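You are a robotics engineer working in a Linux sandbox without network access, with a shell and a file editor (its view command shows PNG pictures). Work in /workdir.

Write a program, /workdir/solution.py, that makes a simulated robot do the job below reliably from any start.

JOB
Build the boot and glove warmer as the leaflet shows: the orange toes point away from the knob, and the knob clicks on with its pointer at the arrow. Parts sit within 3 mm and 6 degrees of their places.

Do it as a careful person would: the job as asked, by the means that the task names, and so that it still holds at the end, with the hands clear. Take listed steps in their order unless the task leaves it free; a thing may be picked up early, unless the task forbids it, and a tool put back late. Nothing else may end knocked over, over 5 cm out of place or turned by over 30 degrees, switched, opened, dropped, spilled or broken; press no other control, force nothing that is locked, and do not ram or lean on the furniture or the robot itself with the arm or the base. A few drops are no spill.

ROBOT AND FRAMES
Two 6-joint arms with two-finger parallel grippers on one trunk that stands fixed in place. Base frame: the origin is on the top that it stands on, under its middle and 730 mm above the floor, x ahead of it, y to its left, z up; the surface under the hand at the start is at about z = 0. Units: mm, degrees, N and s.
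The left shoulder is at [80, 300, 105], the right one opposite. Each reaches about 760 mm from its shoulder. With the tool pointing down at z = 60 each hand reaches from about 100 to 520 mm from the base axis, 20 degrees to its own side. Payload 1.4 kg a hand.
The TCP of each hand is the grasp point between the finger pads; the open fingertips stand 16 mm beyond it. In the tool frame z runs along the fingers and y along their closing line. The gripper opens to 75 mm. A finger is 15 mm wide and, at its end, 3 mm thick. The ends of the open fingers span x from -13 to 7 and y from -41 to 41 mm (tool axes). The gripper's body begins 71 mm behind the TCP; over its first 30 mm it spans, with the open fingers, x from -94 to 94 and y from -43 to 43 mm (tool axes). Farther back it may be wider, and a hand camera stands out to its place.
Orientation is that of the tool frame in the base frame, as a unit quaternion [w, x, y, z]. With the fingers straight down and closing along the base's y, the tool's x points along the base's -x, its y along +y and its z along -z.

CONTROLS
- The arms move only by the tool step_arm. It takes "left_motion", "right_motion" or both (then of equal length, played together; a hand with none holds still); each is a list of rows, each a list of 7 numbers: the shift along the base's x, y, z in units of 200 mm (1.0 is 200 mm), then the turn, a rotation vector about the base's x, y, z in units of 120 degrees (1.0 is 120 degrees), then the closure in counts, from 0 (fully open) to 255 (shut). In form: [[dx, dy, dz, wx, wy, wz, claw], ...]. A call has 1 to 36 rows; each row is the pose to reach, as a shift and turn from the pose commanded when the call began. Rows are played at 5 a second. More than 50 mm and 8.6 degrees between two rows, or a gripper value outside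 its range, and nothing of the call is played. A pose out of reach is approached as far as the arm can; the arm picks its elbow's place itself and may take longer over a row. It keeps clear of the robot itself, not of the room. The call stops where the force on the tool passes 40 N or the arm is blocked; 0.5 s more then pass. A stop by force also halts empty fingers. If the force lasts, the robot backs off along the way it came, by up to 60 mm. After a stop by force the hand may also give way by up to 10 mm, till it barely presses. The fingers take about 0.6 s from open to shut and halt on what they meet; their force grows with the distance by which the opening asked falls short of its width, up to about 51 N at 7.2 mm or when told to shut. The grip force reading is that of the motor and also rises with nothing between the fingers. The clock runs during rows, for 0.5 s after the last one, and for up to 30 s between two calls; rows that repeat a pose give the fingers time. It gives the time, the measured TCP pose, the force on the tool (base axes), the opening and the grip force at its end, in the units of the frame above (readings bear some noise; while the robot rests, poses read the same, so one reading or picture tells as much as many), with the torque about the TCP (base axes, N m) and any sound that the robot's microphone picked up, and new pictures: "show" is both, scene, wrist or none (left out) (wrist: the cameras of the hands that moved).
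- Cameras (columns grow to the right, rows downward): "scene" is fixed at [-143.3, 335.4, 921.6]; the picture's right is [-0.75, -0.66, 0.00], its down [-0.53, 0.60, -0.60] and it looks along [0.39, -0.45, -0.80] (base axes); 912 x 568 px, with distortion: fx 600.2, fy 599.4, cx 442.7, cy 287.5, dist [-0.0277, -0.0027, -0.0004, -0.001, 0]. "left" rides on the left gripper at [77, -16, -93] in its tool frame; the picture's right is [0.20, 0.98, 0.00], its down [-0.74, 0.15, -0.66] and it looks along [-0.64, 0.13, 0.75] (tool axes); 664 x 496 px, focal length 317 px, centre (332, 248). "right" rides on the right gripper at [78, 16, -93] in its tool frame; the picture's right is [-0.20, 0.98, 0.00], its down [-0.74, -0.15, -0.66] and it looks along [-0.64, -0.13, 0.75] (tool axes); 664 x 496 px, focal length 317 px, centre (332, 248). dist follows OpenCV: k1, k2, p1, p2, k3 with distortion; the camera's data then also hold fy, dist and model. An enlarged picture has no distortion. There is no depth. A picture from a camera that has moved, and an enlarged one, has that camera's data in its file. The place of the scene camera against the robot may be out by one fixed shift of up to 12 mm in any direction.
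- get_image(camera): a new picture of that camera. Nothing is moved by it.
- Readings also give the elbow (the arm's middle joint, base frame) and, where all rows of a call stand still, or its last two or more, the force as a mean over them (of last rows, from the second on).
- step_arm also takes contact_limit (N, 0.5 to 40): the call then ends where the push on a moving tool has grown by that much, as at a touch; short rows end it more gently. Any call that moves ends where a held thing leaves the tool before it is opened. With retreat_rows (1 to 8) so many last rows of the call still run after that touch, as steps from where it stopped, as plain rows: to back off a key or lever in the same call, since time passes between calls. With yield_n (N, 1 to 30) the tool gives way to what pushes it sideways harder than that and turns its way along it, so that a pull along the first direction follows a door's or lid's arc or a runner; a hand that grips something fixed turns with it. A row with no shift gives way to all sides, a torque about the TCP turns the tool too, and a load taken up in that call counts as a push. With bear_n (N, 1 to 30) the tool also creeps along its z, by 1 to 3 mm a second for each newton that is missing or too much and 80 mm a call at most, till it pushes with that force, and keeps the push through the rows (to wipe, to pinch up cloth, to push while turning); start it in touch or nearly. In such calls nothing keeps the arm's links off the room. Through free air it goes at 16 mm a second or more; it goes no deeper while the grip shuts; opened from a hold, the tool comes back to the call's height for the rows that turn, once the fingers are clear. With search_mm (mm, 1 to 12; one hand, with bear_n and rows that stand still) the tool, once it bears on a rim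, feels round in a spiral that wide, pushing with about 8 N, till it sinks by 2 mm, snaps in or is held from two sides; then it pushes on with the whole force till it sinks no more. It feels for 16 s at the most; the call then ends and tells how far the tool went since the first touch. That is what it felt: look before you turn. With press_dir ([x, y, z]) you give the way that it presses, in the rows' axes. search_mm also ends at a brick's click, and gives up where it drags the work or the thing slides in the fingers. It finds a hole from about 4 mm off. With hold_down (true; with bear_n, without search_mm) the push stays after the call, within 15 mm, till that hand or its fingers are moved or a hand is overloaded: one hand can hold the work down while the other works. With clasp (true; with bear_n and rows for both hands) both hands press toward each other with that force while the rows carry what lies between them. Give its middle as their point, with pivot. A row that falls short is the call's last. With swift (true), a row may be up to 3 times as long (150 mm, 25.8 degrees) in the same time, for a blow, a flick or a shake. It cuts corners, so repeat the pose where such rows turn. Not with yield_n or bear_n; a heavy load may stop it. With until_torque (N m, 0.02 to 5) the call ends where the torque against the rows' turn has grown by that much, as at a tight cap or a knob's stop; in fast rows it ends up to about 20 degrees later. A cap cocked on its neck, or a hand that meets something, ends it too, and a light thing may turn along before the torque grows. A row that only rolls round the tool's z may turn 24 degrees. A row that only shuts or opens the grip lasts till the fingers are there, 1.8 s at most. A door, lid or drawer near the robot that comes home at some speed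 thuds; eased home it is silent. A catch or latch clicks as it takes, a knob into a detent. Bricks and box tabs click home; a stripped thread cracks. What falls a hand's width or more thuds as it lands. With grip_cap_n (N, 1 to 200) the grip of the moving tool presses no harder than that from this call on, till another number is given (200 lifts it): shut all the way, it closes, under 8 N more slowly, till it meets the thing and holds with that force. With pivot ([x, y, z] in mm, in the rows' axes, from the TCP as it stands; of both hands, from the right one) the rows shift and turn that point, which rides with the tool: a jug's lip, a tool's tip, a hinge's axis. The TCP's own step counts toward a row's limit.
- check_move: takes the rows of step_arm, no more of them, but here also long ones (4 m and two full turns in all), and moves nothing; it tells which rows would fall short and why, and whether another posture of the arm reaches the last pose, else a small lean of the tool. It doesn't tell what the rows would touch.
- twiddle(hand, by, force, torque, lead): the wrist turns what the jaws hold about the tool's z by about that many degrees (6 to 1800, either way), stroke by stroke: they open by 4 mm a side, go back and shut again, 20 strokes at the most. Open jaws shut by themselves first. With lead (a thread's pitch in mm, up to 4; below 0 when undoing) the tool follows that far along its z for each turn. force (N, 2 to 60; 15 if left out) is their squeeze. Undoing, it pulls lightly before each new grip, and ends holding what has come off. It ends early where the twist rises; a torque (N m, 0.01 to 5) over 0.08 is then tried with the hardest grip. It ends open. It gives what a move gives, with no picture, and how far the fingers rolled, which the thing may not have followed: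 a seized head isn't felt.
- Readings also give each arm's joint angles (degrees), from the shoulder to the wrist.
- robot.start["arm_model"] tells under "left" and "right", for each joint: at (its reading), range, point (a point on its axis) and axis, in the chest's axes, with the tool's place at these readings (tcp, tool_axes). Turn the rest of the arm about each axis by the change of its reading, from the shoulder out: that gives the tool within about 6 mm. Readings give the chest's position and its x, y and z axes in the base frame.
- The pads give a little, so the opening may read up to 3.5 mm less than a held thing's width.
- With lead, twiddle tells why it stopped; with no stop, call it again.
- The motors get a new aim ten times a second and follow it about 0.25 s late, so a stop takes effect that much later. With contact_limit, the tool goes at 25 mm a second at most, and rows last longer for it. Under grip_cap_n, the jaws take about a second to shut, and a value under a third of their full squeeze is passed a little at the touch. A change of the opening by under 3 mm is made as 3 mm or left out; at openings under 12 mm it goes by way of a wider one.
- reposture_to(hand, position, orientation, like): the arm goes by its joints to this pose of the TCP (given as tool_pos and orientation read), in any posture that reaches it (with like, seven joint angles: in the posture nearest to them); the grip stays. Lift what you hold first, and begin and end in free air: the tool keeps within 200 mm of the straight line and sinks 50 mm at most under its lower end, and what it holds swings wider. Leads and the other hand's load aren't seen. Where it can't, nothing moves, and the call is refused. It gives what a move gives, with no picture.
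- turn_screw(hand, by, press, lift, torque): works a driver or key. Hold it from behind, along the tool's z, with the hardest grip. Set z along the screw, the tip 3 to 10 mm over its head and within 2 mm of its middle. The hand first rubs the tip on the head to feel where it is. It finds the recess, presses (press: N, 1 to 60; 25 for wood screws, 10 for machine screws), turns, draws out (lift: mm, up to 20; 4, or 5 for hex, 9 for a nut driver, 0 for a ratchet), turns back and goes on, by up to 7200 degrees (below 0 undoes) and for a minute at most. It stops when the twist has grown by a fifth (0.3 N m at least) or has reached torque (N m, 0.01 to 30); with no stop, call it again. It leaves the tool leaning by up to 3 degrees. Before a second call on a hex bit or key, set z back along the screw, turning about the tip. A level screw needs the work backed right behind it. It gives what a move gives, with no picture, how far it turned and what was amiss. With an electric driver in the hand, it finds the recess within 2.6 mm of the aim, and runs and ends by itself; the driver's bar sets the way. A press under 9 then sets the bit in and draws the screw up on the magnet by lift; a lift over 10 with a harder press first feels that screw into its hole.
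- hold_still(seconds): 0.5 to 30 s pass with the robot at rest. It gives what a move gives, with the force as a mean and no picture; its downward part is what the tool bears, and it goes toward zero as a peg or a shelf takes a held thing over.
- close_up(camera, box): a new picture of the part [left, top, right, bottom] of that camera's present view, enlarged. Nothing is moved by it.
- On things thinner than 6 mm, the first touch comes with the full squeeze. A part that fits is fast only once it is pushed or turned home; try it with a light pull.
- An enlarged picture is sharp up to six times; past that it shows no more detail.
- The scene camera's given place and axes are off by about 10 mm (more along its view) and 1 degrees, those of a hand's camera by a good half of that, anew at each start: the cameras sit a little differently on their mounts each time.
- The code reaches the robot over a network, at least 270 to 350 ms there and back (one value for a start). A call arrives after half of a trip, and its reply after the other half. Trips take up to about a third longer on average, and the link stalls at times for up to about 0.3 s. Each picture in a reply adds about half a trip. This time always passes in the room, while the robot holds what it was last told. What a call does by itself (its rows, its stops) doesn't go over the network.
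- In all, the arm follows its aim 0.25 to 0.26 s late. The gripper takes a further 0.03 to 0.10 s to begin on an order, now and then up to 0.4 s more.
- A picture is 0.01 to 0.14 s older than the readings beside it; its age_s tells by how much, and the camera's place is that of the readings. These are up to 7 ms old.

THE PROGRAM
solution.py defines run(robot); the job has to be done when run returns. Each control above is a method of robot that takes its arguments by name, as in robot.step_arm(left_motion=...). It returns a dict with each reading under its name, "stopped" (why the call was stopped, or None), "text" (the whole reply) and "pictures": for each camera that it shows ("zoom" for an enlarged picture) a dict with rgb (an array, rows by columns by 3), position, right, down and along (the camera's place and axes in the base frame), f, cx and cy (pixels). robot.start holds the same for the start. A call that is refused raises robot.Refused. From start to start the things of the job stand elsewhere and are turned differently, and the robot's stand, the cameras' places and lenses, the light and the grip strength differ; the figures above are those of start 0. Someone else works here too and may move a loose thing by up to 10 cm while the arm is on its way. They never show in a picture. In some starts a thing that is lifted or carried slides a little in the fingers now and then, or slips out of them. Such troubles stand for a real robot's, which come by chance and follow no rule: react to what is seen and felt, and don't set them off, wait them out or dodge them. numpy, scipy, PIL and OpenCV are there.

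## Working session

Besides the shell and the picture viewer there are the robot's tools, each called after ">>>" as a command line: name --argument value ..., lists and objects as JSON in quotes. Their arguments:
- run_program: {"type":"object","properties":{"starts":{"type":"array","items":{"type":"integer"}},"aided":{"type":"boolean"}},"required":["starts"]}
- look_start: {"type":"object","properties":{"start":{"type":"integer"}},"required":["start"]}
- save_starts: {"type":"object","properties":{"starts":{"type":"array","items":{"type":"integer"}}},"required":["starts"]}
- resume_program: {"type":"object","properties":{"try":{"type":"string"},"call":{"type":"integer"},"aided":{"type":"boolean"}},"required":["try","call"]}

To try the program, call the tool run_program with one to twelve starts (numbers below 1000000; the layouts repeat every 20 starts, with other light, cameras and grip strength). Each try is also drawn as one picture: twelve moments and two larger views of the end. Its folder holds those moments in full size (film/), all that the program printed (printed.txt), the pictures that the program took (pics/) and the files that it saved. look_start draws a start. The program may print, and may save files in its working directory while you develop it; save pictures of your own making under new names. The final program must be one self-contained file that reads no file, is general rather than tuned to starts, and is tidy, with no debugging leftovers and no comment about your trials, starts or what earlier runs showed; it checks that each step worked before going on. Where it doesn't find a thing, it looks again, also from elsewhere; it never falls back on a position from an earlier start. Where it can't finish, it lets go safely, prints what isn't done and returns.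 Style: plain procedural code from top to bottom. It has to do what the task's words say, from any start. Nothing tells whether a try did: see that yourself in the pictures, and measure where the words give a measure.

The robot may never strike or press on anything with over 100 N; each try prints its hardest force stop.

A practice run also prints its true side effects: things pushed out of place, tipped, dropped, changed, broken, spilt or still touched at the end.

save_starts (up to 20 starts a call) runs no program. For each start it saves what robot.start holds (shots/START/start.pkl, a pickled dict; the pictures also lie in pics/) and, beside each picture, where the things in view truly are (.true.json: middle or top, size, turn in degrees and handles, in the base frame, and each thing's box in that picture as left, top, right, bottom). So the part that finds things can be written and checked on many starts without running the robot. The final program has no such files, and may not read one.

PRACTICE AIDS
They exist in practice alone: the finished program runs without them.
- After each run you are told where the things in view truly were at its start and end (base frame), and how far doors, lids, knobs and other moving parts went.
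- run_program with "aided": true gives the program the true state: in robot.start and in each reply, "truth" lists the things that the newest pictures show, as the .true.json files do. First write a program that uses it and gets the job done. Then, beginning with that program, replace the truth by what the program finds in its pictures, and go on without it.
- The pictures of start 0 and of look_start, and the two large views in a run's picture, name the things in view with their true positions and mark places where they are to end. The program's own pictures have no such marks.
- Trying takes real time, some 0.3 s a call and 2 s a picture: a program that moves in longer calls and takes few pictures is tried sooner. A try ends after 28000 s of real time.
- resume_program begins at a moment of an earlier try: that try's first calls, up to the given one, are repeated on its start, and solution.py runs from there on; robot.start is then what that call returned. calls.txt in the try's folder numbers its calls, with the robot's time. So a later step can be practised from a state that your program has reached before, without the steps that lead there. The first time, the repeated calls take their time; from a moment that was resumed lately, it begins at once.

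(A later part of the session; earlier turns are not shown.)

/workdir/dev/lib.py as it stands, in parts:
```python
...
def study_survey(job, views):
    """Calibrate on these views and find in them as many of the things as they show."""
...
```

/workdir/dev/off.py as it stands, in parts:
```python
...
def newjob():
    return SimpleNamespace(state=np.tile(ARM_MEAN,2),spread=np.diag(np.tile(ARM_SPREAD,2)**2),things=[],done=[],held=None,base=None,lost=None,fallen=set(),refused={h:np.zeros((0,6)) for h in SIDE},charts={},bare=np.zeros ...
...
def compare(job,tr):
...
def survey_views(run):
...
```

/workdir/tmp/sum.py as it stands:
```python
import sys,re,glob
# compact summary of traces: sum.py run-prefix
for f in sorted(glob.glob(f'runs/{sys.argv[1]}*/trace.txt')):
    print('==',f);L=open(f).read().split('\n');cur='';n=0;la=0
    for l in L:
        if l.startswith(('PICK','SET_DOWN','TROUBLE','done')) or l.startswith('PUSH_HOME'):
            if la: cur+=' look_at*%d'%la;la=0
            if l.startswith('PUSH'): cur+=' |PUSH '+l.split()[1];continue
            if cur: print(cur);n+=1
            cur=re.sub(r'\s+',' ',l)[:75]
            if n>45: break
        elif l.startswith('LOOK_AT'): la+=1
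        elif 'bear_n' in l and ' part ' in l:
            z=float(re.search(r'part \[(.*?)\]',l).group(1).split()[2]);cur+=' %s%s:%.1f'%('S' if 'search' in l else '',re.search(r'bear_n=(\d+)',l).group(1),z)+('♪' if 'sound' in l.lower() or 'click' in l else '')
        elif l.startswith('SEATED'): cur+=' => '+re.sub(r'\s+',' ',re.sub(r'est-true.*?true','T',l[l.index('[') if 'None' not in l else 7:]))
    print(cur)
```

>>> run_program --starts '[44,45,46,47,48,49,50,51,52,53]' --aided true

```text
start 44: the program ran to its end; ended at 817 s after 436 calls; force stops 0; side effects: none; picture: runs/011_start44/film.png
truly, at the start (base frame, mm): short tube middle [354.0, 310.0, 44.0], turned -138.0 degrees; short tube middle [91.0, 48.0, 44.0], turned 92.0 degrees; short tube middle [296.0, -140.0, 44.0], turned 43.0 degrees; short tube middle [80.0, -147.0, 44.0], turned -71.0 degrees; long tube middle [418.0, 174.0, 59.0], turned -75.0 degrees; glove nozzle middle [31.0, 153.0, 32.0], turned -118.0 degrees; long tube middle [156.0, -326.0, 59.0], turned 166.0 degrees; boot nozzle middle [421.0, -141.0, 28.0], turned 57.0 degrees; air filter middle [205.0, 241.0, 36.0], turned 27.0 degrees; timer knob middle [458.0, 62.0, 9.0], turned 145.0 degrees; filter rest middle [205.0, 241.0, 9.0], turned 27.0 degrees; snow boot box middle [400.0, -545.0, 60.0], turned -88.0 degrees; leaflet middle [628.0, 127.0, 133.0], turned -90.0 degrees; warmer base middle [255.0, 50.0, 39.0], turned -90.0 degrees; work glove box middle [400.0, 645.0, 40.0], turned -92.0 degrees; boot liner box middle [700.0, -550.0, 80.0], turned -99.0 degrees
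truly, at the end (base frame, mm): short tube middle [297.0, 105.0, 104.0], turned -167.0 degrees; short tube middle [297.0, -5.0, 104.0], turned 78.0 degrees; short tube middle [219.0, 147.0, 104.0], turned 88.0 degrees; short tube middle [220.0, -47.0, 104.0], turned -40.0 degrees; long tube middle [298.0, -6.0, 189.0], turned -103.0 degrees; boot nozzle middle [313.0, -6.0, 258.0], turned -90.0 degrees; glove nozzle middle [220.0, 147.0, 162.0], turned 153.0 degrees; long tube middle [297.0, 105.0, 189.0], turned -136.0 degrees; boot nozzle middle [312.0, 105.0, 258.0], turned -90.0 degrees; glove nozzle middle [220.0, -47.0, 162.0], turned -108.0 degrees; air filter middle [251.0, 50.0, 51.0], turned -89.0 degrees; timer knob middle [209.0, 50.0, 69.0], turned -90.0 degrees; work glove box middle [400.0, 645.0, 40.0], turned -92.0 degrees
long tube: the left arm was held up on its way
done 12 calls 436 looks 127 real 1089 s cpu 62

start 45: the program ran to its end; ended at 897 s after 453 calls; force stops 0; side effects: none; picture: runs/011_start45/film.png
truly, at the start (base frame, mm): short tube middle [407.0, 83.0, 44.0], turned -93.0 degrees; short tube middle [351.0, 227.0, 44.0], turned 176.0 degrees; short tube middle [219.0, -291.0, 44.0], turned -70.0 degrees; short tube middle [441.0, 3.0, 44.0], turned -91.0 degrees; long tube middle [317.0, 429.0, 59.0], turned 143.0 degrees; boot nozzle middle [441.0, 169.0, 28.0], turned -100.0 degrees; glove nozzle middle [22.0, 171.0, 32.0], turned -99.0 degrees; long tube middle [374.0, -198.0, 59.0], turned 141.0 degrees; boot nozzle middle [46.0, -124.0, 28.0], turned -8.0 degrees; glove nozzle middle [190.0, -403.0, 32.0], turned 143.0 degrees; air filter middle [151.0, 179.0, 36.0], turned 13.0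 degrees; timer knob middle [346.0, -290.0, 9.0], turned -166.0 degrees; filter rest middle [151.0, 179.0, 9.0], turned 13.0 degrees; snow boot box middle [400.0, -595.0, 60.0], turned -88.0 degrees; work glove box middle [400.0, 595.0, 40.0], turned -92.0 degrees; warmer base middle [255.0, 0.0, 39.0], turned -90.0 degrees
truly, at the end (base frame, mm): short tube middle [219.0, 96.0, 104.0], turned -79.0 degrees; short tube middle [297.0, 55.0, 104.0], turned 147.0 degrees; short tube middle [219.0, -97.0, 104.0], turned 4.0 degrees; short tube middle [297.0, -55.0, 104.0], turned -45.0 degrees; long tube middle [298.0, 55.0, 189.0], turned 55.0 degrees; boot nozzle middle [313.0, 55.0, 258.0], turned -90.0 degrees; glove nozzle middle [219.0, 96.0, 162.0], turned 125.0 degrees; long tube middle [298.0, -54.0, 189.0], turned 174.0 degrees; boot nozzle middle [312.0, -54.0, 258.0], turned -90.0 degrees; glove nozzle middle [218.0, -97.0, 162.0], turned -38.0 degrees; air filter middle [251.0, -1.0, 51.0], turned -90.0 degrees; timer knob middle [209.0, 0.0, 69.0], turned -89.0 degrees; work glove box middle [400.0, 595.0, 40.0], turned -92.0 degrees; snow boot box middle [400.0, -595.0, 60.0], turned -88.0 degrees
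done 12 calls 453 looks 127 real 1336 s cpu 61

start 46: the program ran to its end; ended at 874 s after 428 calls; force stops 0; side effects: none; picture: runs/011_start46/film.png
truly, at the start (base frame, mm): short tube middle [164.0, 109.0, 44.0], turned 65.0 degrees; short tube middle [84.0, -146.0, 44.0], turned 125.0 degrees; short tube middle [295.0, -575.0, 44.0], turned 130.0 degrees; short tube middle [392.0, -262.0, 44.0], turned 161.0 degrees; long tube middle [407.0, -133.0, 59.0], turned 36.0 degrees; boot nozzle middle [313.0, 11.0, 28.0], turned 80.0 degrees; glove nozzle middle [418.0, 115.0, 32.0], turned -80.0 degrees; long tube middle [396.0, -331.0, 59.0], turned 160.0 degrees; boot nozzle middle [319.0, -439.0, 28.0], turned -10.0 degrees; glove nozzle middle [155.0, -414.0, 32.0], turned -156.0 degrees; air filter middle [162.0, -15.0, 36.0], turned 4.0 degrees; timer knob middle [250.0, -415.0, 9.0], turned -114.0 degrees; work glove box middle [400.0, 395.0, 40.0], turned -92.0 degrees; warmer base middle [255.0, -200.0, 39.0], turned -90.0 degrees; leaflet middle [629.0, -214.0, 133.0], turned -80.0 degrees; flower pot middle [680.0, 420.0, 60.0], turned -90.0 degrees
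truly, at the end (base frame, mm): short tube middle [297.0, -255.0, 104.0], turned 5.0 degrees; short tube middle [219.0, -104.0, 104.0], turned 172.0 degrees; short tube middle [297.0, -145.0, 104.0], turned -155.0 degrees; short tube middle [219.0, -297.0, 104.0], turned 131.0 degrees; long tube middle [298.0, -255.0, 189.0], turned -38.0 degrees; boot nozzle middle [313.0, -255.0, 258.0], turned -91.0 degrees; long tube middle [298.0, -145.0, 189.0], turned 176.0 degrees; boot nozzle middle [313.0, -145.0, 258.0], turned -90.0 degrees; snow boot box middle [400.0, -795.0, 60.0], turned -88.0 degrees
boot nozzle: the right arm was held up on its way
done 12 calls 428 looks 124 real 1219 s cpu 67

start 47: the program did not end by itself; ended at 59 s after 28 calls; force stops 0; side effects: none; picture: runs/011_start47/film.png
truly, at the start (base frame, mm): short tube middle [401.0, 366.0, 44.0], turned -60.0 degrees; short tube middle [54.0, 148.0, 44.0], turned -10.0 degrees; short tube middle [330.0, -141.0, 44.0], turned 152.0 degrees; short tube middle [208.0, -102.0, 44.0], turned 124.0 degrees; boot nozzle middle [191.0, 511.0, 28.0], turned 97.0 degrees; glove nozzle middle [43.0, 473.0, 32.0], turned -108.0 degrees; long tube middle [219.0, 18.0, 59.0], turned 65.0 degrees; boot nozzle middle [194.0, -228.0, 28.0], turned 7.0 degrees; glove nozzle middle [296.0, -71.0, 32.0], turned -84.0 degrees; air filter middle [260.0, 369.0, 36.0], turned -1.0 degrees; timer knob middle [368.0, 25.0, 9.0], turned 128.0 degrees; filter rest middle [260.0, 369.0, 9.0], turned -1.0 degrees; snow boot box middle [337.0, -402.0, 60.0], turned -95.0 degrees; warmer base middle [205.0, 200.0, 39.0], turned -90.0 degrees; leaflet middle [513.0, 76.0, 133.0],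 turned -93.0 degrees; boot liner box middle [650.0, -400.0, 80.0], turned -99.0 degrees
truly, at the end (base frame, mm): short tube middle [401.0, 366.0, 44.0], turned -60.0 degrees; short tube middle [54.0, 148.0, 44.0], turned -10.0 degrees; short tube middle [208.0, -102.0, 44.0], turned 124.0 degrees; long tube middle [268.0, 629.0, 59.0], turned 82.0 degrees; boot nozzle middle [191.0, 511.0, 28.0], turned 97.0 degrees; glove nozzle middle [43.0, 473.0, 32.0], turned -108.0 degrees; long tube middle [219.0, 18.0, 59.0], turned 65.0 degrees; boot nozzle middle [194.0, -228.0, 28.0], turned 7.0 degrees; glove nozzle middle [296.0, -71.0, 32.0], turned -84.0 degrees; air filter middle [260.0, 369.0, 36.0], turned -1.0 degrees; timer knob middle [368.0, 25.0, 9.0], turned 128.0 degrees; filter rest middle [260.0, 369.0, 9.0], turned -1.0 degrees; snow boot box middle [337.0, -402.0, 60.0], turned -95.0 degrees

start 48: the program ran to its end; ended at 722 s after 383 calls; force stops 0; side effects: none; picture: runs/011_start48/film.png
truly, at the start (base frame, mm): short tube middle [300.0, 98.0, 44.0], turned -155.0 degrees; short tube middle [414.0, 119.0, 44.0], turned 69.0 degrees; short tube middle [430.0, -365.0, 44.0], turned 92.0 degrees; short tube middle [448.0, -254.0, 44.0], turned 54.0 degrees; long tube middle [265.0, 198.0, 59.0], turned -31.0 degrees; glove nozzle middle [161.0, 43.0, 32.0], turned -108.0 degrees; long tube middle [302.0, -479.0, 59.0], turned -146.0 degrees; boot nozzle middle [214.0, -374.0, 28.0], turned 87.0 degrees; glove nozzle middle [459.0, -483.0, 32.0], turned 137.0 degrees; air filter middle [259.0, -15.0, 36.0], turned 9.0 degrees; timer knob middle [86.0, -462.0, 9.0], turned 70.0 degrees; work glove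 box middle [400.0, 395.0, 40.0], turned -92.0 degrees; flower pot middle [680.0, 420.0, 60.0], turned -90.0 degrees; snow boot box middle [400.0, -795.0, 60.0], turned -88.0 degrees; filter rest middle [259.0, -15.0, 9.0], turned 9.0 degrees; warmer base middle [255.0, -200.0, 39.0], turned -90.0 degrees
truly, at the end (base frame, mm): short tube middle [297.0, -255.0, 104.0], turned 159.0 degrees; short tube middle [220.0, -103.0, 104.0], turned 22.0 degrees; short tube middle [297.0, -145.0, 104.0], turned 122.0 degrees; short tube middle [219.0, -297.0, 104.0], turned 54.0 degrees; long tube middle [298.0, -144.0, 189.0], turned -62.0 degrees; boot nozzle middle [312.0, -255.0, 258.0], turned -90.0 degrees; glove nozzle middle [220.0, -296.0, 162.0], turned -168.0 degrees; long tube middle [297.0, -255.0, 189.0], turned -102.0 degrees; boot nozzle middle [156.0, -365.0, 28.0], turned 84.0 degrees; glove nozzle middle [220.0, -103.0, 162.0], turned -148.0 degrees; air filter middle [251.0, -200.0, 52.0], turned 90.0 degrees; timer knob middle [209.0, -200.0, 69.0], turned -90.0 degrees; warmer base middle [255.0, -200.0, 39.0], turned -90.0 degrees; filter rest middle [259.0, -16.0, 9.0], turned 9.0 degrees; leaflet middle [629.0, -315.0, 133.0], turned -89.0 degrees
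filter: no hand can take a boot nozzle
knob: the right arm was held up on its way
boot nozzle: no hand can take a boot nozzle
boot nozzle: no hand can take a boot nozzle
boot nozzle: no hand can take a boot nozzle
boot nozzle: no hand can take a boot nozzle
boot nozzle: no hand can take a boot nozzle
boot nozzle: no hand can take a boot nozzle
boot nozzle: no hand can take a boot nozzle
boot nozzle: no hand can take a boot nozzle
boot nozzle: no hand can take a boot nozzle
<run_path>.Failure: a boot nozzle could not be fitted
done 11 calls 383 looks 114 real 998 s cpu 78

start 49: the program ran to its end; ended at 1116 s after 573 calls; force stops 0; side effects: none; picture: runs/011_start49/film.png
truly, at the start (base frame, mm): short tube middle [294.0, 239.0, 44.0], turned -127.0 degrees; short tube middle [319.0, 350.0, 44.0], turned 145.0 degrees; short tube middle [152.0, -318.0, 44.0], turned 53.0 degrees; short tube middle [95.0, -80.0, 44.0], turned -131.0 degrees; boot nozzle middle [10.0, 180.0, 28.0], turned 68.0 degrees; glove nozzle middle [396.0, 84.0, 32.0], turned -164.0 degrees; long tube middle [142.0, -445.0, 59.0], turned 135.0 degrees; boot nozzle middle [260.0, -474.0, 28.0], turned 82.0 degrees; glove nozzle middle [354.0, -526.0, 32.0], turned 106.0 degrees; air filter middle [229.0, 89.0, 36.0], turned -35.0 degrees; timer knob middle [369.0, -432.0, 9.0], turned 42.0 degrees; work glove box middle [400.0, 495.0, 40.0], turned -92.0 degrees; warmer base middle [255.0, -100.0, 39.0], turned -90.0 degrees; filter rest middle [229.0, 89.0, 9.0], turned -35.0 degrees; leaflet middle [578.0, 25.0, 133.0], turned -88.0 degrees; flower pot middle [680.0, 520.0, 60.0], turned -90.0 degrees
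truly, at the end (base frame, mm): short tube middle [220.0, -197.0, 104.0], turned 25.0 degrees; short tube middle [297.0, -45.0, 104.0], turned 128.0 degrees; short tube middle [297.0, -155.0, 104.0], turned -177.0 degrees; long tube middle [298.0, -155.0, 189.0], turned 164.0 degrees; boot nozzle middle [10.0, 180.0, 28.0], turned 68.0 degrees; long tube middle [297.0, -44.0, 189.0], turned -60.0 degrees; boot nozzle middle [312.0, -155.0, 258.0], turned -91.0 degrees; glove nozzle middle [220.0, -197.0, 162.0], turned -149.0 degrees; air filter middle [251.0, -101.0, 51.0], turned -90.0 degrees; timer knob middle [209.0, -100.0, 69.0], turned -91.0 degrees; filter rest middle [229.0, 89.0, 9.0], turned -35.0 degrees; warmer base middle [255.0, -100.0, 39.0], turned -90.0 degrees
boot nozzle: the right arm was held up on its way
boot nozzle: the right arm was held up on its way
boot nozzle: the left arm was held up on its way
boot nozzle: the right arm was held up on its way
boot nozzle: the left arm was held up on its way
boot nozzle: the left arm was held up on its way
boot nozzle: the right arm was held up on its way
boot nozzle: the left arm was held up on its way
boot nozzle: the right arm was held up on its way
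<run_path>.Failure: a boot nozzle could not be fitted
done 11 calls 573 looks 134 real 1259 s cpu 65

start 50: the program ran to its end; ended at 691 s after 352 calls; force stops 0; side effects: none; picture: runs/011_start50/film.png
truly, at the start (base frame, mm): short tube middle [400.0, 58.0, 44.0], turned 134.0 degrees; short tube middle [386.0, 409.0, 44.0], turned 121.0 degrees; short tube middle [199.0, -28.0, 44.0], turned 46.0 degrees; short tube middle [116.0, 90.0, 44.0], turned 145.0 degrees; long tube middle [131.0, 544.0, 59.0], turned -71.0 degrees; boot nozzle middle [325.0, 598.0, 28.0], turned -103.0 degrees; glove nozzle middle [259.0, 528.0, 32.0], turned 166.0 degrees; long tube middle [300.0, -190.0, 59.0], turned -103.0 degrees; boot nozzle middle [159.0, -207.0, 28.0], turned -105.0 degrees; glove nozzle middle [466.0, -38.0, 32.0], turned -172.0 degrees; air filter middle [224.0, 392.0, 36.0], turned -33.0 degrees; timer knob middle [355.0, -55.0, 9.0], turned 152.0 degrees; snow boot box middle [402.0, -401.0, 60.0], turned -87.0 degrees; warmer base middle [255.0, 200.0, 39.0], turned -90.0 degrees; filter rest middle [224.0, 392.0, 9.0], turned -33.0 degrees; leaflet middle [631.0, 258.0, 133.0], turned -81.0 degrees
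truly, at the end (base frame, mm): short tube middle [219.0, 104.0, 104.0], turned 59.0 degrees; short tube middle [297.0, 145.0, 104.0], turned 76.0 degrees; short tube middle [297.0, 255.0, 104.0], turned 106.0 degrees; short tube middle [218.0, 297.0, 104.0], turned -126.0 degrees; long tube middle [298.0, 255.0, 189.0], turned -160.0 degrees; boot nozzle middle [313.0, 255.0, 258.0], turned -90.0 degrees; glove nozzle middle [218.0, 297.0, 162.0], turned 121.0 degrees; long tube middle [297.0, 145.0, 189.0], turned -73.0 degrees; boot nozzle middle [171.0, -299.0, 28.0], turned -112.0 degrees; glove nozzle middle [219.0, 104.0, 162.0], turned -127.0 degrees; air filter middle [251.0, 201.0, 51.0], turned -90.0 degrees; timer knob middle [209.0, 200.0, 69.0], turned -90.0 degrees; snow boot box middle [402.0, -401.0, 60.0], turned -87.0 degrees
boot nozzle: no hand can take a boot nozzle
boot nozzle: no hand can take a boot nozzle
boot nozzle: no hand can take a boot nozzle
boot nozzle: no hand can take a boot nozzle
boot nozzle: no hand can take a boot nozzle
boot nozzle: no hand can take a boot nozzle
boot nozzle: no hand can take a boot nozzle
boot nozzle: no hand can take a boot nozzle
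boot nozzle: no hand can take a boot nozzle
<run_path>.Failure: a boot nozzle could not be fitted
done 11 calls 352 looks 106 real 1030 s cpu 83

start 51: the program ran to its end; ended at 742 s after 397 calls; force stops 0; side effects: none; picture: runs/011_start51/film.png
truly, at the start (base frame, mm): short tube middle [335.0, -19.0, 44.0], turned 106.0 degrees; short tube middle [-22.0, -195.0, 44.0], turned -70.0 degrees; short tube middle [384.0, -310.0, 44.0], turned 138.0 degrees; short tube middle [407.0, -672.0, 44.0], turned 113.0 degrees; long tube middle [373.0, -211.0, 59.0], turned 60.0 degrees; boot nozzle middle [84.0, -104.0, 28.0], turned -131.0 degrees; glove nozzle middle [222.0, -22.0, 32.0], turned 11.0 degrees; long tube middle [372.0, -506.0, 59.0], turned -160.0 degrees; boot nozzle middle [3.0, -431.0, 28.0], turned -60.0 degrees; glove nozzle middle [4.0, -500.0, 32.0], turned 167.0 degrees; air filter middle [211.0, -152.0, 36.0], turned 6.0 degrees; timer knob middle [213.0, -633.0, 9.0], turned 170.0 degrees; work glove box middle [350.0, 245.0, 40.0], turned -92.0 degrees; leaflet middle [563.0, -373.0, 133.0], turned -94.0 degrees; warmer base middle [205.0, -350.0, 39.0], turned -90.0 degrees; flower pot middle [630.0, 270.0, 60.0], turned -90.0 degrees
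truly, at the end (base frame, mm): short tube middle [170.0, -447.0, 104.0], turned 110.0 degrees; short tube middle [170.0, -253.0, 104.0], turned 153.0 degrees; boot nozzle middle [263.0, -405.0, 258.0], turned -90.0 degrees; long tube middle [248.0, -295.0, 189.0], turned -101.0 degrees; boot nozzle middle [263.0, -295.0, 258.0], turned -90.0 degrees; glove nozzle middle [170.0, -253.0, 162.0], turned 1.0 degrees; air filter middle [201.0, -350.0, 52.0], turned -90.0 degrees; timer knob middle [159.0, -350.0, 69.0], turned -90.0 degrees; warmer base middle [205.0, -350.0, 39.0], turned -90.0 degrees
done 12 calls 397 looks 123 real 1026 s cpu 68

start 52: the program ran to its end; ended at 324 s after 136 calls; force stops 0; side effects: none; picture: runs/011_start52/film.png
truly, at the start (base frame, mm): short tube middle [261.0, 126.0, 44.0], turned 31.0 degrees; short tube middle [156.0, 64.0, 44.0], turned -172.0 degrees; short tube middle [385.0, -581.0, 44.0], turned -166.0 degrees; short tube middle [287.0, -526.0, 44.0], turned 110.0 degrees; boot nozzle middle [393.0, -110.0, 28.0], turned 77.0 degrees; glove nozzle middle [53.0, 151.0, 32.0], turned 88.0 degrees; long tube middle [433.0, -281.0, 59.0], turned -13.0 degrees; boot nozzle middle [51.0, -461.0, 28.0], turned 72.0 degrees; glove nozzle middle [172.0, -459.0, 32.0], turned -48.0 degrees; air filter middle [99.0, -75.0, 36.0], turned 5.0 degrees; timer knob middle [136.0, -375.0, 9.0], turned 156.0 degrees; work glove box middle [400.0, 395.0, 40.0], turned -92.0 degrees; leaflet middle [590.0, -329.0, 133.0], turned -85.0 degrees; warmer base middle [255.0, -200.0, 39.0], turned -90.0 degrees; flower pot middle [680.0, 420.0, 60.0], turned -90.0 degrees; filter rest middle [99.0,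 -75.0, 9.0], turned 5.0 degrees
truly, at the end (base frame, mm): short tube middle [261.0, 126.0, 44.0], turned 31.0 degrees; short tube middle [385.0, -581.0, 44.0], turned -166.0 degrees; short tube middle [287.0, -526.0, 44.0], turned 110.0 degrees; long tube middle [276.0, 5.0, 59.0], turned -142.0 degrees; boot nozzle middle [390.0, -444.0, 28.0], turned -175.0 degrees; glove nozzle middle [53.0, 151.0, 32.0], turned 88.0 degrees; long tube middle [433.0, -281.0, 59.0], turned -13.0 degrees; boot nozzle middle [51.0, -461.0, 28.0], turned 72.0 degrees; glove nozzle middle [172.0, -459.0, 32.0], turned -48.0 degrees; air filter middle [251.0, -201.0, 51.0], turned 90.0 degrees; timer knob middle [136.0, -375.0, 9.0], turned 156.0 degrees; warmer base middle [255.0, -200.0, 39.0], turned -90.0 degrees; filter rest middle [99.0, -75.0, 9.0], turned 5.0 degrees; leaflet middle [590.0, -329.0, 133.0], turned -85.0 degrees
filter: the right arm was held up on its way
knob: no hand can take a knob
knob: no hand can take a knob
knob: no hand can take a knob
knob: no hand can take a knob
knob: no hand can take a knob
knob: no hand can take a knob
knob: no hand can take a knob
knob: no hand can take a knob
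knob: no hand can take a knob
<run_path>.Failure: a knob could not be fitted
done 1 calls 136 looks 44 real 500 s cpu 98

start 53: the program did not end by itself; ended at 60 s after 28 calls; force stops 0; side effects: none; picture: runs/011_start53/film.png
truly, at the start (base frame, mm): short tube middle [328.0, 334.0, 44.0], turned -33.0 degrees; short tube middle [93.0, 45.0, 44.0], turned 63.0 degrees; short tube middle [430.0, -175.0, 44.0], turned -43.0 degrees; short tube middle [277.0, -285.0, 44.0], turned 133.0 degrees; long tube middle [434.0, 141.0, 59.0], turned -21.0 degrees; boot nozzle middle [404.0, -42.0, 28.0], turned -137.0 degrees; glove nozzle middle [126.0, 131.0, 32.0], turned 1.0 degrees; long tube middle [180.0, -454.0, 59.0], turned -24.0 degrees; boot nozzle middle [311.0, -463.0, 28.0], turned 48.0 degrees; glove nozzle middle [380.0, -283.0, 32.0], turned -99.0 degrees; air filter middle [245.0, 82.0, 36.0], turned -17.0 degrees; timer knob middle [229.0, -383.0, 9.0], turned -21.0 degrees; work glove box middle [400.0, 495.0, 40.0], turned -92.0 degrees; warmer base middle [255.0, -100.0, 39.0], turned -90.0 degrees; leaflet middle [588.0, -101.0, 133.0], turned -88.0 degrees; filter rest middle [245.0, 82.0, 9.0], turned -17.0 degrees
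truly, at the end (base frame, mm): short tube middle [328.0, 334.0, 44.0], turned -33.0 degrees; short tube middle [93.0, 45.0, 44.0], turned 63.0 degrees; short tube middle [430.0, -175.0, 44.0], turned -43.0 degrees; short tube middle [277.0, -285.0, 44.0], turned 133.0 degrees; long tube middle [434.0, 141.0, 59.0], turned -21.0 degrees; boot nozzle middle [404.0, -42.0, 28.0], turned -137.0 degrees; glove nozzle middle [126.0, 131.0, 32.0], turned 1.0 degrees; long tube middle [180.0, -454.0, 59.0], turned -24.0 degrees; boot nozzle middle [311.0, -463.0, 28.0], turned 48.0 degrees; glove nozzle middle [380.0, -283.0, 32.0], turned -99.0 degrees; air filter middle [245.0, 82.0, 36.0], turned -17.0 degrees; timer knob middle [229.0, -383.0, 9.0], turned -21.0 degrees
```

```bash
cd /workdir; for s in 47 53; do ls runs/011_start$s | tr '\n' ' '; echo; cat runs/011_start$s/printed.txt | tail -5; tail -22 runs/011_start$s/trace.txt | cut -c1-200; tail -3 runs/011_start$s/calls.txt | cut -c1-200; done; free -m
```

```text
calls.pkl calls.txt film film.png look001.pkl look002.pkl look003.pkl look004.pkl look005.pkl look006.pkl look007.pkl look008.pkl look009.pkl look010.pkl look011.pkl look012.pkl pics printed.txt solution.py trace.txt 
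  c7 t16.0 l n4 [217.8  71.3 270.7]  F [-2.5 -0.7 -2.4] w 75.1   
  c8 t17.1 l n1 [217.6  71.2 270.7]  F [-0.4  0.3 -0.4] w 75.1   
  c9 t21.3 l n16 [328.8 538.9 284.2]  F [1.9 2.2 2.4] w 75.1   
  c10 t22.4 l n1 [329.1 538.8 284.2]  F [0.3 0.7 0.7] w 75.1   
  c11 t24.8 l n6 [167.6 467.  252.7]  F [1.3 1.1 2.3] w 75.1   
  c12 t25.8 l n1 [167.7 466.8 252.8]  F [ 1.3 -0.6  1.4] w 75.1   
  c13 t28.2 l n6 [ 20.7 540.6 302.9]  F [-0.8  0.3  2.8] w 75.1   
  c14 t29.2 l n1 [ 20.2 540.7 302.9]  F [ 0.   0.5 -0.9] w 75.1   
  c15 t31.1 r n4 [ 388.1 -219.7  192.9]  F [ 1.  -0.4  0.7] w 75.1   
  c16 t33.9 r n10 [ 185.1 -424.6  254.3]  F [ 1.   0.7 -1.9] w 75.1   
  c17 t35.0 r n1 [ 185.1 -424.6  254.4]  F [0.7 0.5 0.2] w 75.1   
  c18 t38.9 r n14 [ 264.8 -219.3  220.8]  F [ 1.2 -1.7  0.9] w 75.1   
  c19 t42.3 r n13 [254.2 -77.7 319.9]  F [-1.4  0.7 -1.3] w 75.1   
  c20 t43.4 r n1 [253.9 -77.5 319.8]  F [0.6 0.  0.5] w 75.1   
  c21 t45.2 r n4 [219.3 -70.3 268.6]  F [-0.7  0.3 -1.8] w 75.1   
  c22 t46.3 r n1 [219.4 -70.5 268.6]  F [-0.8 -0.2 -0.3] w 75.1   
  c23 t50.5 r n16 [ 330.2 -544.1  285.7]  F [ 1.2  4.8 -3.4] w 75.1   
  c24 t51.6 r n1 [ 330.3 -544.1  285.7]  F [ 0.3  1.3 -1.2] w 75.1   
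  c25 t53.9 r n6 [ 165.1 -465.3  253.1]  F [1.6 0.2 1.7] w 75.1   
  c26 t54.9 r n1 [ 165.1 -465.4  253.1]  F [ 0.3 -0.2  0. ] w 75.1   
  c27 t57.4 r n6 [  20.9 -538.   299.1]  F [-0.6  2.1 -1.5] w 75.1   
  c28 t58.5 r n1 [  20.6 -537.9  299.1]  F [ 0.3  1.1 -1.4] w 75.1   
26 54.9 s step_arm
27 57.4 s step_arm
28 58.5 s step_arm
calls.pkl calls.txt film film.png look001.pkl look002.pkl look003.pkl look004.pkl look005.pkl look006.pkl look007.pkl look008.pkl look009.pkl look010.pkl look011.pkl look012.pkl pics printed.txt solution.py trace.txt 
  c7 t16.2 l n4 [218.3  72.6 269.1]  F [-0.8 -0.3  0.1] w 75.0   
  c8 t17.2 l n1 [218.4  72.7 269.1]  F [-1.   0.6 -1.3] w 75.0   
  c9 t21.5 l n16 [332.  541.7 287. ]  F [-0.5 -1.9 -2.2] w 75.0   
  c10 t22.6 l n1 [331.6 542.1 286.9]  F [-0.4  0.1 -1.4] w 75.0   
  c11 t24.9 l n6 [168.3 463.1 250.5]  F [0.6 0.8 2.6] w 75.0   
  c12 t26.1 l n1 [168.4 462.9 250.7]  F [-0.1  0.7 -0.2] w 75.0   
  c13 t28.4 l n6 [ 19.1 538.9 302.2]  F [ 1.8 -1.  -3.8] w 75.0   
  c14 t29.5 l n1 [ 18.2 539.4 302.5]  F [ 1.2 -0.5  0.2] w 75.0   
  c15 t31.4 r n4 [ 397.7 -297.8  193.8]  F [2.  0.4 2.1] w 75.0   
  c16 t34.5 r n11 [ 183.8 -423.7  254.5]  F [0.5 2.2 2.8] w 75.0   
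  c17 t35.6 r n1 [ 183.5 -424.   254.3]  F [0.1 0.7 0.9] w 75.0   
  c18 t39.9 r n14 [ 266.1 -218.2  219.6]  F [ 1.  -0.8 -0.1] w 75.0   
  c19 t43.3 r n13 [253.9 -77.2 320.3]  F [ 1.6 -2.4  2.8] w 75.0   
  c20 t44.4 r n1 [254.4 -77.2 319.7]  F [ 0.4  0.1 -0.4] w 75.0   
  c21 t46.4 r n4 [218.  -72.8 270.4]  F [-1.7 -0.9 -1.1] w 75.0   
  c22 t47.5 r n1 [217.8 -72.5 270.2]  F [-0.3  0.5  0.5] w 75.0   
  c23 t51.7 r n16 [ 331.5 -541.3  286.5]  F [ 0.   1.1 -2.2] w 75.0   
  c24 t52.8 r n1 [ 331.8 -541.2  286.3]  F [ 0.5  0.6 -0.1] w 75.0   
  c25 t55.4 r n6 [ 167.  -464.4  249.7]  F [-0.6 -0.9  3.2] w 75.0   
  c26 t56.5 r n1 [ 166.6 -464.7  249.6]  F [ 0.9 -0.6  0.9] w 75.0   
  c27 t58.9 r n6 [  21.  -538.4  302.3]  F [-0.1 -0.3  3.4] w 75.0   
  c28 t60.0 r n1 [  21.1 -538.4  302.2]  F [-0.3 -0.7  0.2] w 75.0   
26 56.5 s step_arm
27 58.9 s step_arm
28 60.0 s step_arm
               total        used        free      shared  buff/cache   available
Mem:            3984         302        3745          13         120        3681
Swap:              0           0           0
```

```bash
cd /workdir && python3 tmp/sum.py 011_start44 | cut -c1-230;  python3 tmp/sum.py 011_start49 | cut -c1-230
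```

```text
== runs/011_start44/trace.txt
 look_at*3
PICK c41 filter left at [210.3 242. 117.3] tilt 6 |PUSH c52 8:49.6 16:24.7 22:17.7 1:18.5 => [-0.2 -0. -0.7 0.7 0.2 0.4] 1.00/35 T [251.0, 50.0, 51.0] yaw -89.0 tilt 1
PICK c67 knob left at [466.6 62.7 55.2] tilt 0 |PUSH c77 8:68.0 16:58.2 1:58.3 => [ 0. -0. 1.6 0.1 0. 0.1] 1.00/27 T [209.0, 50.0, 69.0] yaw -90.0 tilt 0
PICK c90 short tube left at [359.7 311.5 -0. ] tilt 12 |PUSH c101 8:60.1 1:60.2 => [0.2 0.5 0.4 0.2 0.1 0.5] 0.93/84 T [297.0, 105.0, 104.0] yaw -165.0 tilt 0
PICK c115 short tube left at [ 87.7 -150.8 0. ] tilt 18 |PUSH c126 8:60.0 1:60.2 => [ 0.5 -0.1 0.3 0.1 -0.1 -0.2] 0.87/82 T [219.0, -47.0, 104.0] yaw -40.0 tilt 0
PICK c140 short tube left at [ 304.8 -141.2 -0. ] tilt 18 |PUSH c150 8:59.8 1:59.8 => [ 0.2 -0.5 0.8 -0. -0.2 3.9] 0.86/82 T [219.0, 147.0, 104.0] yaw 89.0 tilt 0
PICK c166 short tube right at [97.7 45.4 -0. ] tilt 12 |PUSH c180 8:59.9 1:60.0 => [ 0.8 -0.3 0.7 0.1 -0.2 0.2] 0.93/85 T [297.0, -5.0, 104.0] yaw 78.0 tilt 0
PICK c194 glove nozzle left at [ 204.2 -228.6 -0. ] tilt 36 |PUSH c212 8:130.3 1:130.3 => [-0. -0. 1. -0.2 0.3 0.5] 0.78/49 T [220.0, -47.0, 162.0] yaw -108.0 tilt 0
PICK c228 glove nozzle right at [ 36.7 151.2 -0. ] tilt 36 |PUSH c247 8:130.3 1:130.4 => [-0.4 -0.5 0.4 0.1 0.1 0.1] 0.81/50 T [220.0, 148.0, 162.0] yaw 153.0 tilt 0
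PICK c262 long tube left at [424.9 176.2 0. ] tilt 30 |PUSH c275 8:130.9 1:130.9 => [-0.1 -0.3 0.9 0.1 0.5 -0.4] 0.88/99 T [298.0, -6.0, 189.0] yaw -103.0 tilt 0
PICK c288 long tube left at [ 165.9 -327.9 0.4] tilt 60
TROUBLE c299 the left arm was held up on its way
PICK c299 long tube left at [ 165.7 -328. 0.6] tilt 72 |PUSH c312 8:132.1 10:127.7 1:127.8 => [ 0. 0. -1.1 -0.1 0.5 1. ] 0.86/56 T [298.0, 104.0, 189.0] yaw -135.0 tilt 0
PICK c327 boot nozzle right at [ 442.7 -148.3 147.3] tilt 6
SET_DOWN c341 [ 268.9 -303.2 0. ] 2:1.6
PICK c352 boot nozzle left at [ 269.3 -304.4 -85.5] tilt 48 |PUSH c369 8:231.5 10:231.8 16:230.5 1:230.8 => [-0.7 0.9 -2.4 0. 0. 0.1] 0.73/52 T [312.0, 105.0, 258.0] yaw -90.0 tilt 0
PICK c384 boot nozzle left at [160.2 432.9 251.5] tilt 0
SET_DOWN c394 [391.6 393.8 0. ] 2:3.5
PICK c404 boot nozzle left at [392.2 394.2 93.7] tilt 54 |PUSH c416 8:231.1 1:231.2 => [-1.1 0.1 -0.1 0.1 2.7 -0.5] 0.83/53 T [313.0, -6.0, 258.0] yaw -90.0 tilt 0
done 12 calls 436 looks 127 real 1089 s cpu 62
== runs/011_start49/trace.txt
 look_at*2
PICK c41 filter left at [236.5 88.6 234.6] tilt 24 |PUSH c54 8:51.0 16:34.1 22:17.7 1:18.2 => [-0.2 -0. 1. -0.3 0.2 0.5] 0.97/30 T [251.0, -101.0, 51.0] yaw -90.0 tilt 1
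PICK c75 knob right at [ 379.7 -435.3 311.9] tilt 6 |PUSH c90 8:68.9 S12:62.8 16:60.3 22:59.9 1:60.3 => [-0.2 -0.3 1. 0. 0. -0.9] 0.93/25 T [209.0, -100.0, 69.0] yaw -91.0 tilt 0
PICK c107 short tube left at [300.5 240.6 0. ] tilt 12 |PUSH c123 8:60.8 1:60.8 => [ 0.4 -0.9 -0.4 -0.2 -0.2 3.8] 0.89/78 T [219.0, -3.0, 104.0] yaw -171.0 tilt 0
PICK c138 short tube right at [103.8 -80.1 -0. ] tilt 12 |PUSH c156 8:59.9 1:60.0 => [ 0.1 0.3 -0.4 0.1 -0.2 0. ] 0.87/77 T [297.0, -155.0, 104.0] yaw -176.0 tilt 0
PICK c170 short tube left at [326.4 352.7 -0. ] tilt 36 |PUSH c183 8:60.1 1:59.9 => [ 0.6 -0.1 -0.2 0.1 -0. 0.2] 0.90/88 T [219.0, -197.0, 104.0] yaw 25.0 tilt 0
PICK c199 short tube right at [ 159.9 -320.2 -0. ] tilt 6 |PUSH c213 8:59.4 1:59.4 => [ 0.2 -0.2 -0.5 -0. 0.1 0.5] 0.89/84 T [297.0, -45.0, 104.0] yaw 128.0 tilt 0
PICK c228 glove nozzle left at [404.3 84.4 -0. ] tilt 36 |PUSH c244 8:130.0 1:130.1 => [-0.4 -0.1 0.6 -0.1 -1.1 0.3] 0.84/52 T [220.0, -3.0, 162.0] yaw 167.0 tilt 0
PICK c259 glove nozzle right at [ 363.3 -529.4 0. ] tilt 36 |PUSH c278 8:129.6 1:129.5 => [ 0.2 0.2 -0.3 0.3 0.3 -0.2] 0.79/48 T [220.0, -197.0, 162.0] yaw -149.0 tilt 0
PICK c292 long tube right at [ 149.7 -446.8 0.1] tilt 30 |PUSH c304 8:130.3 1:130.4 => [ 0.9 -0.4 -0.2 0.3 -0.2 0.5] 0.92/103 T [297.0, -44.0, 189.0] yaw -60.0 tilt 0
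PICK c320 long tube left at [436.4 -35.9 0.1] tilt 42 |PUSH c338 8:130.5 1:129.8 => [ 0.9 -0.9 1.3 0.3 -0. -3.4] 0.91/106 T [298.0, -156.0, 189.0] yaw 166.0 tilt 0
PICK c356 boot nozzle right at [ 28.6 176.7 159.1] tilt 48
TROUBLE c372 the right arm was held up on its way
PICK c372 boot nozzle right at [ 283.8 -479.3 170.2] tilt 0 look_at*1
PICK c379 boot nozzle right at [ 244.5 -439.1 528.5] tilt 0
SET_DOWN c390 [ 346.5 -382.8 0. ] 2:2.8
PICK c403 boot nozzle right at [ 347.6 -384. 58.8] tilt 48 |PUSH c415 8:233.2 10:233.2 16:229.7 1:232.3 8:239.9 10:239.6 16:236.5 1:237.8 8:231.2 1:231.8 => [-0.7 0.1 1.4 -0.4 -1.5 -1. ] 0.79/53 T [312.0, -155.0, 258.0] yaw -91.0 
PICK c452 boot nozzle right at [ 29.5 175.5 158.9] tilt 36
TROUBLE c468 the right arm was held up on its way
PICK c468 boot nozzle left at [ 28.7 175.6 159.1] tilt -6
TROUBLE c482 the left arm was held up on its way
PICK c482 boot nozzle right at [ 30.9 175. 158.7] tilt 24
TROUBLE c495 the right arm was held up on its way
PICK c495 boot nozzle left at [ 30.9 175. 158.8] tilt -18
TROUBLE c511 the left arm was held up on its way
PICK c511 boot nozzle left at [ 30.8 175. 158.7] tilt 18
TROUBLE c524 the left arm was held up on its way
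PICK c524 boot nozzle right at [ 31. 174.7 158.6] tilt -12
TROUBLE c539 the right arm was held up on its way
PICK c539 boot nozzle left at [ 31. 174.5 158.5] tilt -36
TROUBLE c554 the left arm was held up on its way
PICK c554 boot nozzle right at [ 31. 174.6 158.7] tilt -24
TROUBLE c573 the right arm was held up on its way
done 11 calls 573 looks 134 real 1259 s cpu 65
```

```bash
cd /workdir && cat > tmp/t8.py <<'EOF'
import sys;sys.path.insert(0,'dev')
from off import *
import resource,faulthandler;faulthandler.enable();faulthandler.dump_traceback_later(100,exit=True)
for r in sys.argv[1:]:
    V,tr=survey_views(r);job=newjob();t0=time.time()
    study_survey(job,V);print(r,compare(job,tr),'%.0fs'%(time.time()-t0),resource.getrusage(0).ru_maxrss//1000,'MB',flush=True)
EOF
export OMP_NUM_THREADS=1; python3 tmp/t8.py 011_start47 011_start53 011_start44 2>&1 | tail -20 | cut -c1-250
```

```text
011_start47  sh:5 sh:4 sh?:2 sh:1 bo:6/1 gl:6 lo:2 bo:2/-0 gl:2 fi:5/1 kn:3 ba:4/0 lo:7 21s 512 MB
011_start53  sh:1 sh:3 sh:4 sh:4 lo:2 bo:3/-0 gl:2 lo:6 bo:6/-0 gl:5 fi:3/-0 kn:5 ba:4/-0 22s 856 MB
011_start44  sh:6 sh:7 sh?:9 sh?:8 lo:8 bo:4/1 gl?:5 lo:9 bo:8/-1 fi:6/0 kn:8 ba:7/0 gl:8 22s 1185 MB
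```

```bash
cd /workdir && for s in 44 46 48 49 52; do echo == $s; grep -B3 "^TROUBLE.*held up" runs/011_start$s/trace.txt | grep -v "^   base\|LOOK\|^--" | cut -c1-330 | tail -12; done
```

```text
== 44
  c297 t567.5 l n2 [ 166.  -328.2   94.1]  F [ 1.3 -4.1  1.1] w 63.9   left hand out of reach, approached as far as the arm can: row 1 (row 1: the arm would meet the other arm; short by 11.0 mm and 0.0 degrees)
  c298 t568.5 l n2 [ 166.  -328.2   94.1]  F [ 1.3 -2.9  0.5] w 63.9   left hand out of reach, approached as far as the arm can: row 1 (row 1: the arm would meet the other arm; short by 11.0 mm and 0.0 degrees)
  c299 t569.5 l n2 [ 166.  -328.2   94.1]  F [ 0.1 -2.9  0.2] w 63.9   left hand out of reach, approached as far as the arm can: row 1 (row 1: the arm would meet the other arm; short by 11.0 mm and 0.0 degrees)
TROUBLE c299 the left arm was held up on its way
== 46
  c372 t762.1 r n2 [ 271.7 -146.7  295.4] part [ 37.5  56.5 251.8] F [-0.5  1.2  0.1] w 41.5   right hand out of reach, approached as far as the arm can: row 2 (row 2: joint 6 at its end (1 is at the shoulder); short by 4.0 mm and 1.0 degrees)
  c373 t763.5 r n2 [ 271.3 -148.   293.8] part [ 37.4  54.7 250.3] F [-1.7  0.9  0.4] w 41.5   right hand out of reach, approached as far as the arm can: row 2 (row 2: joint 6 at its end (1 is at the shoulder); short by 5.0 mm and 1.0 degrees)
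  c374 t765.0 r n2 [ 270.8 -147.3  293.8] part [ 36.9  55.3 250.3] F [-1.6 -0.4  0.1] w 41.5   right hand out of reach, approached as far as the arm can: row 2 (row 2: joint 6 at its end (1 is at the shoulder); short by 5.0 mm and 1.0 degrees)
TROUBLE c374 the right arm was held up on its way
== 48
  c81 t199.2 r n1 [  89.8 -464.4   29.4]  F [-0.1 -0.5  0.4] w 52.1   right hand out of reach, approached as far as the arm can: row 1 (row 1: the arm would meet the robot's body; short by 10.0 mm and 1.0 degrees)
  c82 t200.2 r n1 [  89.8 -464.4   29.4]  F [0.1 0.6 0.5] w 52.1   right hand out of reach, approached as far as the arm can: row 1 (row 1: the arm would meet the robot's body; short by 10.0 mm and 1.0 degrees)
  c83 t201.3 r n1 [  89.8 -464.4   29.4]  F [ 0.1 -0.2  0.2] w 52.1   right hand out of reach, approached as far as the arm can: row 1 (row 1: the arm would meet the robot's body; short by 10.0 mm and 1.0 degrees)
TROUBLE c83 the right arm was held up on its way
== 49
  c537 t1048.1 r n3 [ 31.3 174.1  74. ]  F [-0.3  1.2 -0.5] w 64.0   right hand out of reach, approached as far as the arm can: row 1 (row 1: the arm would meet the robot's body; short by 12.0 mm and 0.0 degrees)
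  c538 t1049.1 r n3 [ 31.3 174.1  74. ]  F [-0.2  1.5  0.2] w 64.0   right hand out of reach, approached as far as the arm can: row 1 (row 1: the arm would meet the robot's body; short by 13.0 mm and 0.0 degrees)
  c539 t1050.2 r n3 [ 31.3 174.1  74. ]  F [0.4 0.6 0.6] w 64.0   right hand out of reach, approached as far as the arm can: row 1 (row 1: the arm would meet the robot's body; short by 13.0 mm and 0.0 degrees)
TROUBLE c539 the right arm was held up on its way
  c552 t1078.6 l n3 [ 30.  174.7  75.1]  F [ 1.  -1.1  3.1] w 63.8   left hand out of reach, approached as far as the arm can: row 1 (row 1: the arm would meet the robot's body; short by 12.0 mm and 0.0 degrees)
  c553 t1079.6 l n3 [ 30.  174.7  75.1]  F [1.6 0.5 3.1] w 63.8   left hand out of reach, approached as far as the arm can: row 1 (row 1: the arm would meet the robot's body; short by 13.0 mm and 0.0 degrees)
  c554 t1080.7 l n3 [ 30.  174.7  75.1]  F [ 1.  -0.3  3.3] w 63.8   left hand out of reach, approached as far as the arm can: row 1 (row 1: the arm would meet the robot's body; short by 12.0 mm and 0.0 degrees)
TROUBLE c554 the left arm was held up on its way
  c571 t1113.9 r n3 [ 32.  175.1  78.4]  F [-0.6 -2.1  0.5] w 64.0   right hand out of reach, approached as far as the arm can: row 1 (row 1: the arm would meet the robot's body; short by 14.0 mm and 0.0 degrees)
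  c572 t1115.0 r n3 [ 32.  175.1  78.4]  F [-0.1 -1.   0.6] w 64.0   right hand out of reach, approached as far as the arm can: row 1 (row 1: the arm would meet the robot's body; short by 14.0 mm and 0.0 degrees)
  c573 t1116.1 r n3 [ 32.  175.1  78.4]  F [-0.2 -0.6  0. ] w 64.0   right hand out of reach, approached as far as the arm can: row 1 (row 1: the arm would meet the robot's body; short by 14.0 mm and 0.0 degrees)
TROUBLE c573 the right arm was held up on its way
== 52
  c107 t275.6 r n2 [ 132.9 -380.8   55.8]  F [ 0.  -0.8  0.5] w 52.2   right hand out of reach, approached as far as the arm can: row 1 (row 1: the arm would meet the robot's body; short by 10.0 mm and 0.0 degrees)
  c108 t276.6 r n2 [ 132.9 -380.8   55.8]  F [ 0.4 -0.9  0.5] w 52.2   right hand out of reach, approached as far as the arm can: row 1 (row 1: the arm would meet the robot's body; short by 11.0 mm and 0.0 degrees)
  c109 t277.6 r n2 [ 132.9 -380.8   55.8]  F [-0.5 -0.9  0.4] w 52.2   right hand out of reach, approached as far as the arm can: row 1 (row 1: the arm would meet the robot's body; short by 10.0 mm and 0.0 degrees)
TROUBLE c109 the right arm was held up on its way
```

```bash
cd /workdir && grep -l check_move dev/*.py tmp/*.py; cat dev/exp_common.py; cat dev/e3.py; python3 - <<'EOF'
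import pickle
L=pickle.load(open('/workdir/runs/005_start1/chk.pkl','rb'))
print(len(L),type(L[0]))
for x in L[:3]: print(str(x)[:900]);print()
EOF
```

```text
dev/e2.py
dev/e3.py
import pickle
LOG=[]
S={}
def rec(kind,r,**kw):
    d={k:v for k,v in r.items() if k not in('pictures','truth')}
    d['pictures']={c:{k:v for k,v in p.items()} for c,p in r.get('pictures',{}).items()}
    LOG.append((kind,d,kw))
    if 'right_tool_pos' in r: S['r']=r
    return r
def dump(): pickle.dump(LOG,open('log.pkl','wb'))
def go(robot,h,T,g=0,show=None,step=40,**kw):
    A=reading(S['r'],h);q0=ik(h,A);q1=ik(h,T)
    n=1
    while True:
        P=[fk(h,q0+(q1-q0)*(i/n)) for i in range(n+1)]
        if all(dist(a,b)[0]<step and dist(a,b)[1]<8 for a,b in zip(P,P[1:])):break
        n+=1
    rows=[row(A,p,g) for p in P[1:]]+[row(A,T,g)]
    if show: kw['show']=show
    return rec('go',robot.step_arm(**{h+'_motion':rows},**kw),T=T,h=h)
def run(robot):
    rec('start',robot.start)
    rng=np.random.default_rng(1)
    go(robot,'left',fk('left',np.array([30,-20,100,70,90,0.])))
    h='right';r=go(robot,h,fk(h,np.array([0,0,95,70,90,0.])))
    A=reading(r,h);q0=ik(h,A);out=[]
    while len(out)<700:
        yaw=rng.uniform(-130,130) if len(out)%2 else rng.uniform(60,125);rr=rng.uniform(90,330)
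        T=tool((60+rr*np.cos(np.radians(yaw)),-300+rr*np.sin(np.radians(yaw)),rng.choice([20,50,80,120,200,280])),yaw+rng.choice([rng.uniform(-110,110),rng.uniform(-30,30)]),rng.uniform(-10,60))
        q=ik(h,T)
        if margin(q)<2: continue
        qm=q0.copy();qm[0]=q[0]
        Q=[q0+(qm-q0)*t for t in np.linspace(0,1,7)[1:]]+[qm+(q-qm)*t**.7 for t in np.linspace(0,1,25)[1:]]
        try: c=robot.check_move(right_motion=[row(A,fk(h,x),0) for x in Q])
        except Exception as e: print(e);continue
        out.append((Q,c['text']))
    pickle.dump(out,open('chk.pkl','wb'))
    for o in out[:4]: print(o[1][:300])
700 <class 'tuple'>
([array([ 1.51765841e+01,  1.21005958e-01,  9.49150109e+01,  7.01456227e+01,
        9.00027006e+01, -4.75495822e-02]), array([ 3.02848510e+01,  1.21005958e-01,  9.49150109e+01,  7.01456227e+01,
        9.00027006e+01, -4.75495822e-02]), array([ 4.53931179e+01,  1.21005958e-01,  9.49150109e+01,  7.01456227e+01,
        9.00027006e+01, -4.75495822e-02]), array([ 6.05013848e+01,  1.21005958e-01,  9.49150109e+01,  7.01456227e+01,
        9.00027006e+01, -4.75495822e-02]), array([ 7.56096516e+01,  1.21005958e-01,  9.49150109e+01,  7.01456227e+01,
        9.00027006e+01, -4.75495822e-02]), array([ 9.07179185e+01,  1.21005958e-01,  9.49150109e+01,  7.01456227e+01,
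        9.00027006e+01, -4.75495822e-02]), array([ 90.71791851,   1.80887905,  96.52963695,  68.87559115,
        87.92239899, -11.06156331]), array([ 90.71791851,   2.86296388,  97.53797864,  68.08245036,
        86.62324065, -17.93

([array([ 1.36247239e+01,  1.21005958e-01,  9.49150109e+01,  7.01456227e+01,
        9.00027006e+01, -4.75495822e-02]), array([ 2.71811305e+01,  1.21005958e-01,  9.49150109e+01,  7.01456227e+01,
        9.00027006e+01, -4.75495822e-02]), array([ 4.07375372e+01,  1.21005958e-01,  9.49150109e+01,  7.01456227e+01,
        9.00027006e+01, -4.75495822e-02]), array([ 5.42939438e+01,  1.21005958e-01,  9.49150109e+01,  7.01456227e+01,
        9.00027006e+01, -4.75495822e-02]), array([ 6.78503505e+01,  1.21005958e-01,  9.49150109e+01,  7.01456227e+01,
        9.00027006e+01, -4.75495822e-02]), array([ 8.14067571e+01,  1.21005958e-01,  9.49150109e+01,  7.01456227e+01,
        9.00027006e+01, -4.75495822e-02]), array([81.40675713, -3.67351448, 98.84496558, 68.76135128, 89.06202223,
       -1.87644987]), array([ 81.40675713,  -6.04321067, 101.29924108,  67.89686714,
        88.47456407,  -3.01860687

([array([ 1.36932651e+01,  1.21005958e-01,  9.49150109e+01,  7.01456227e+01,
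        9.00027006e+01, -4.75495822e-02]), array([ 2.73182130e+01,  1.21005958e-01,  9.49150109e+01,  7.01456227e+01,
        9.00027006e+01, -4.75495822e-02]), array([ 4.09431609e+01,  1.21005958e-01,  9.49150109e+01,  7.01456227e+01,
        9.00027006e+01, -4.75495822e-02]), array([ 5.45681088e+01,  1.21005958e-01,  9.49150109e+01,  7.01456227e+01,
        9.00027006e+01, -4.75495822e-02]), array([ 6.81930566e+01,  1.21005958e-01,  9.49150109e+01,  7.01456227e+01,
        9.00027006e+01, -4.75495822e-02]), array([ 8.18180045e+01,  1.21005958e-01,  9.49150109e+01,  7.01456227e+01,
        9.00027006e+01, -4.75495822e-02]), array([8.18180045e+01, 5.83539170e-02, 9.86279453e+01, 6.61593619e+01,
       9.03593486e+01, 1.04892695e+00]), array([8.18180045e+01, 1.92274174e-02, 1.00946691e+02, 6.36699228e+01,
       
```

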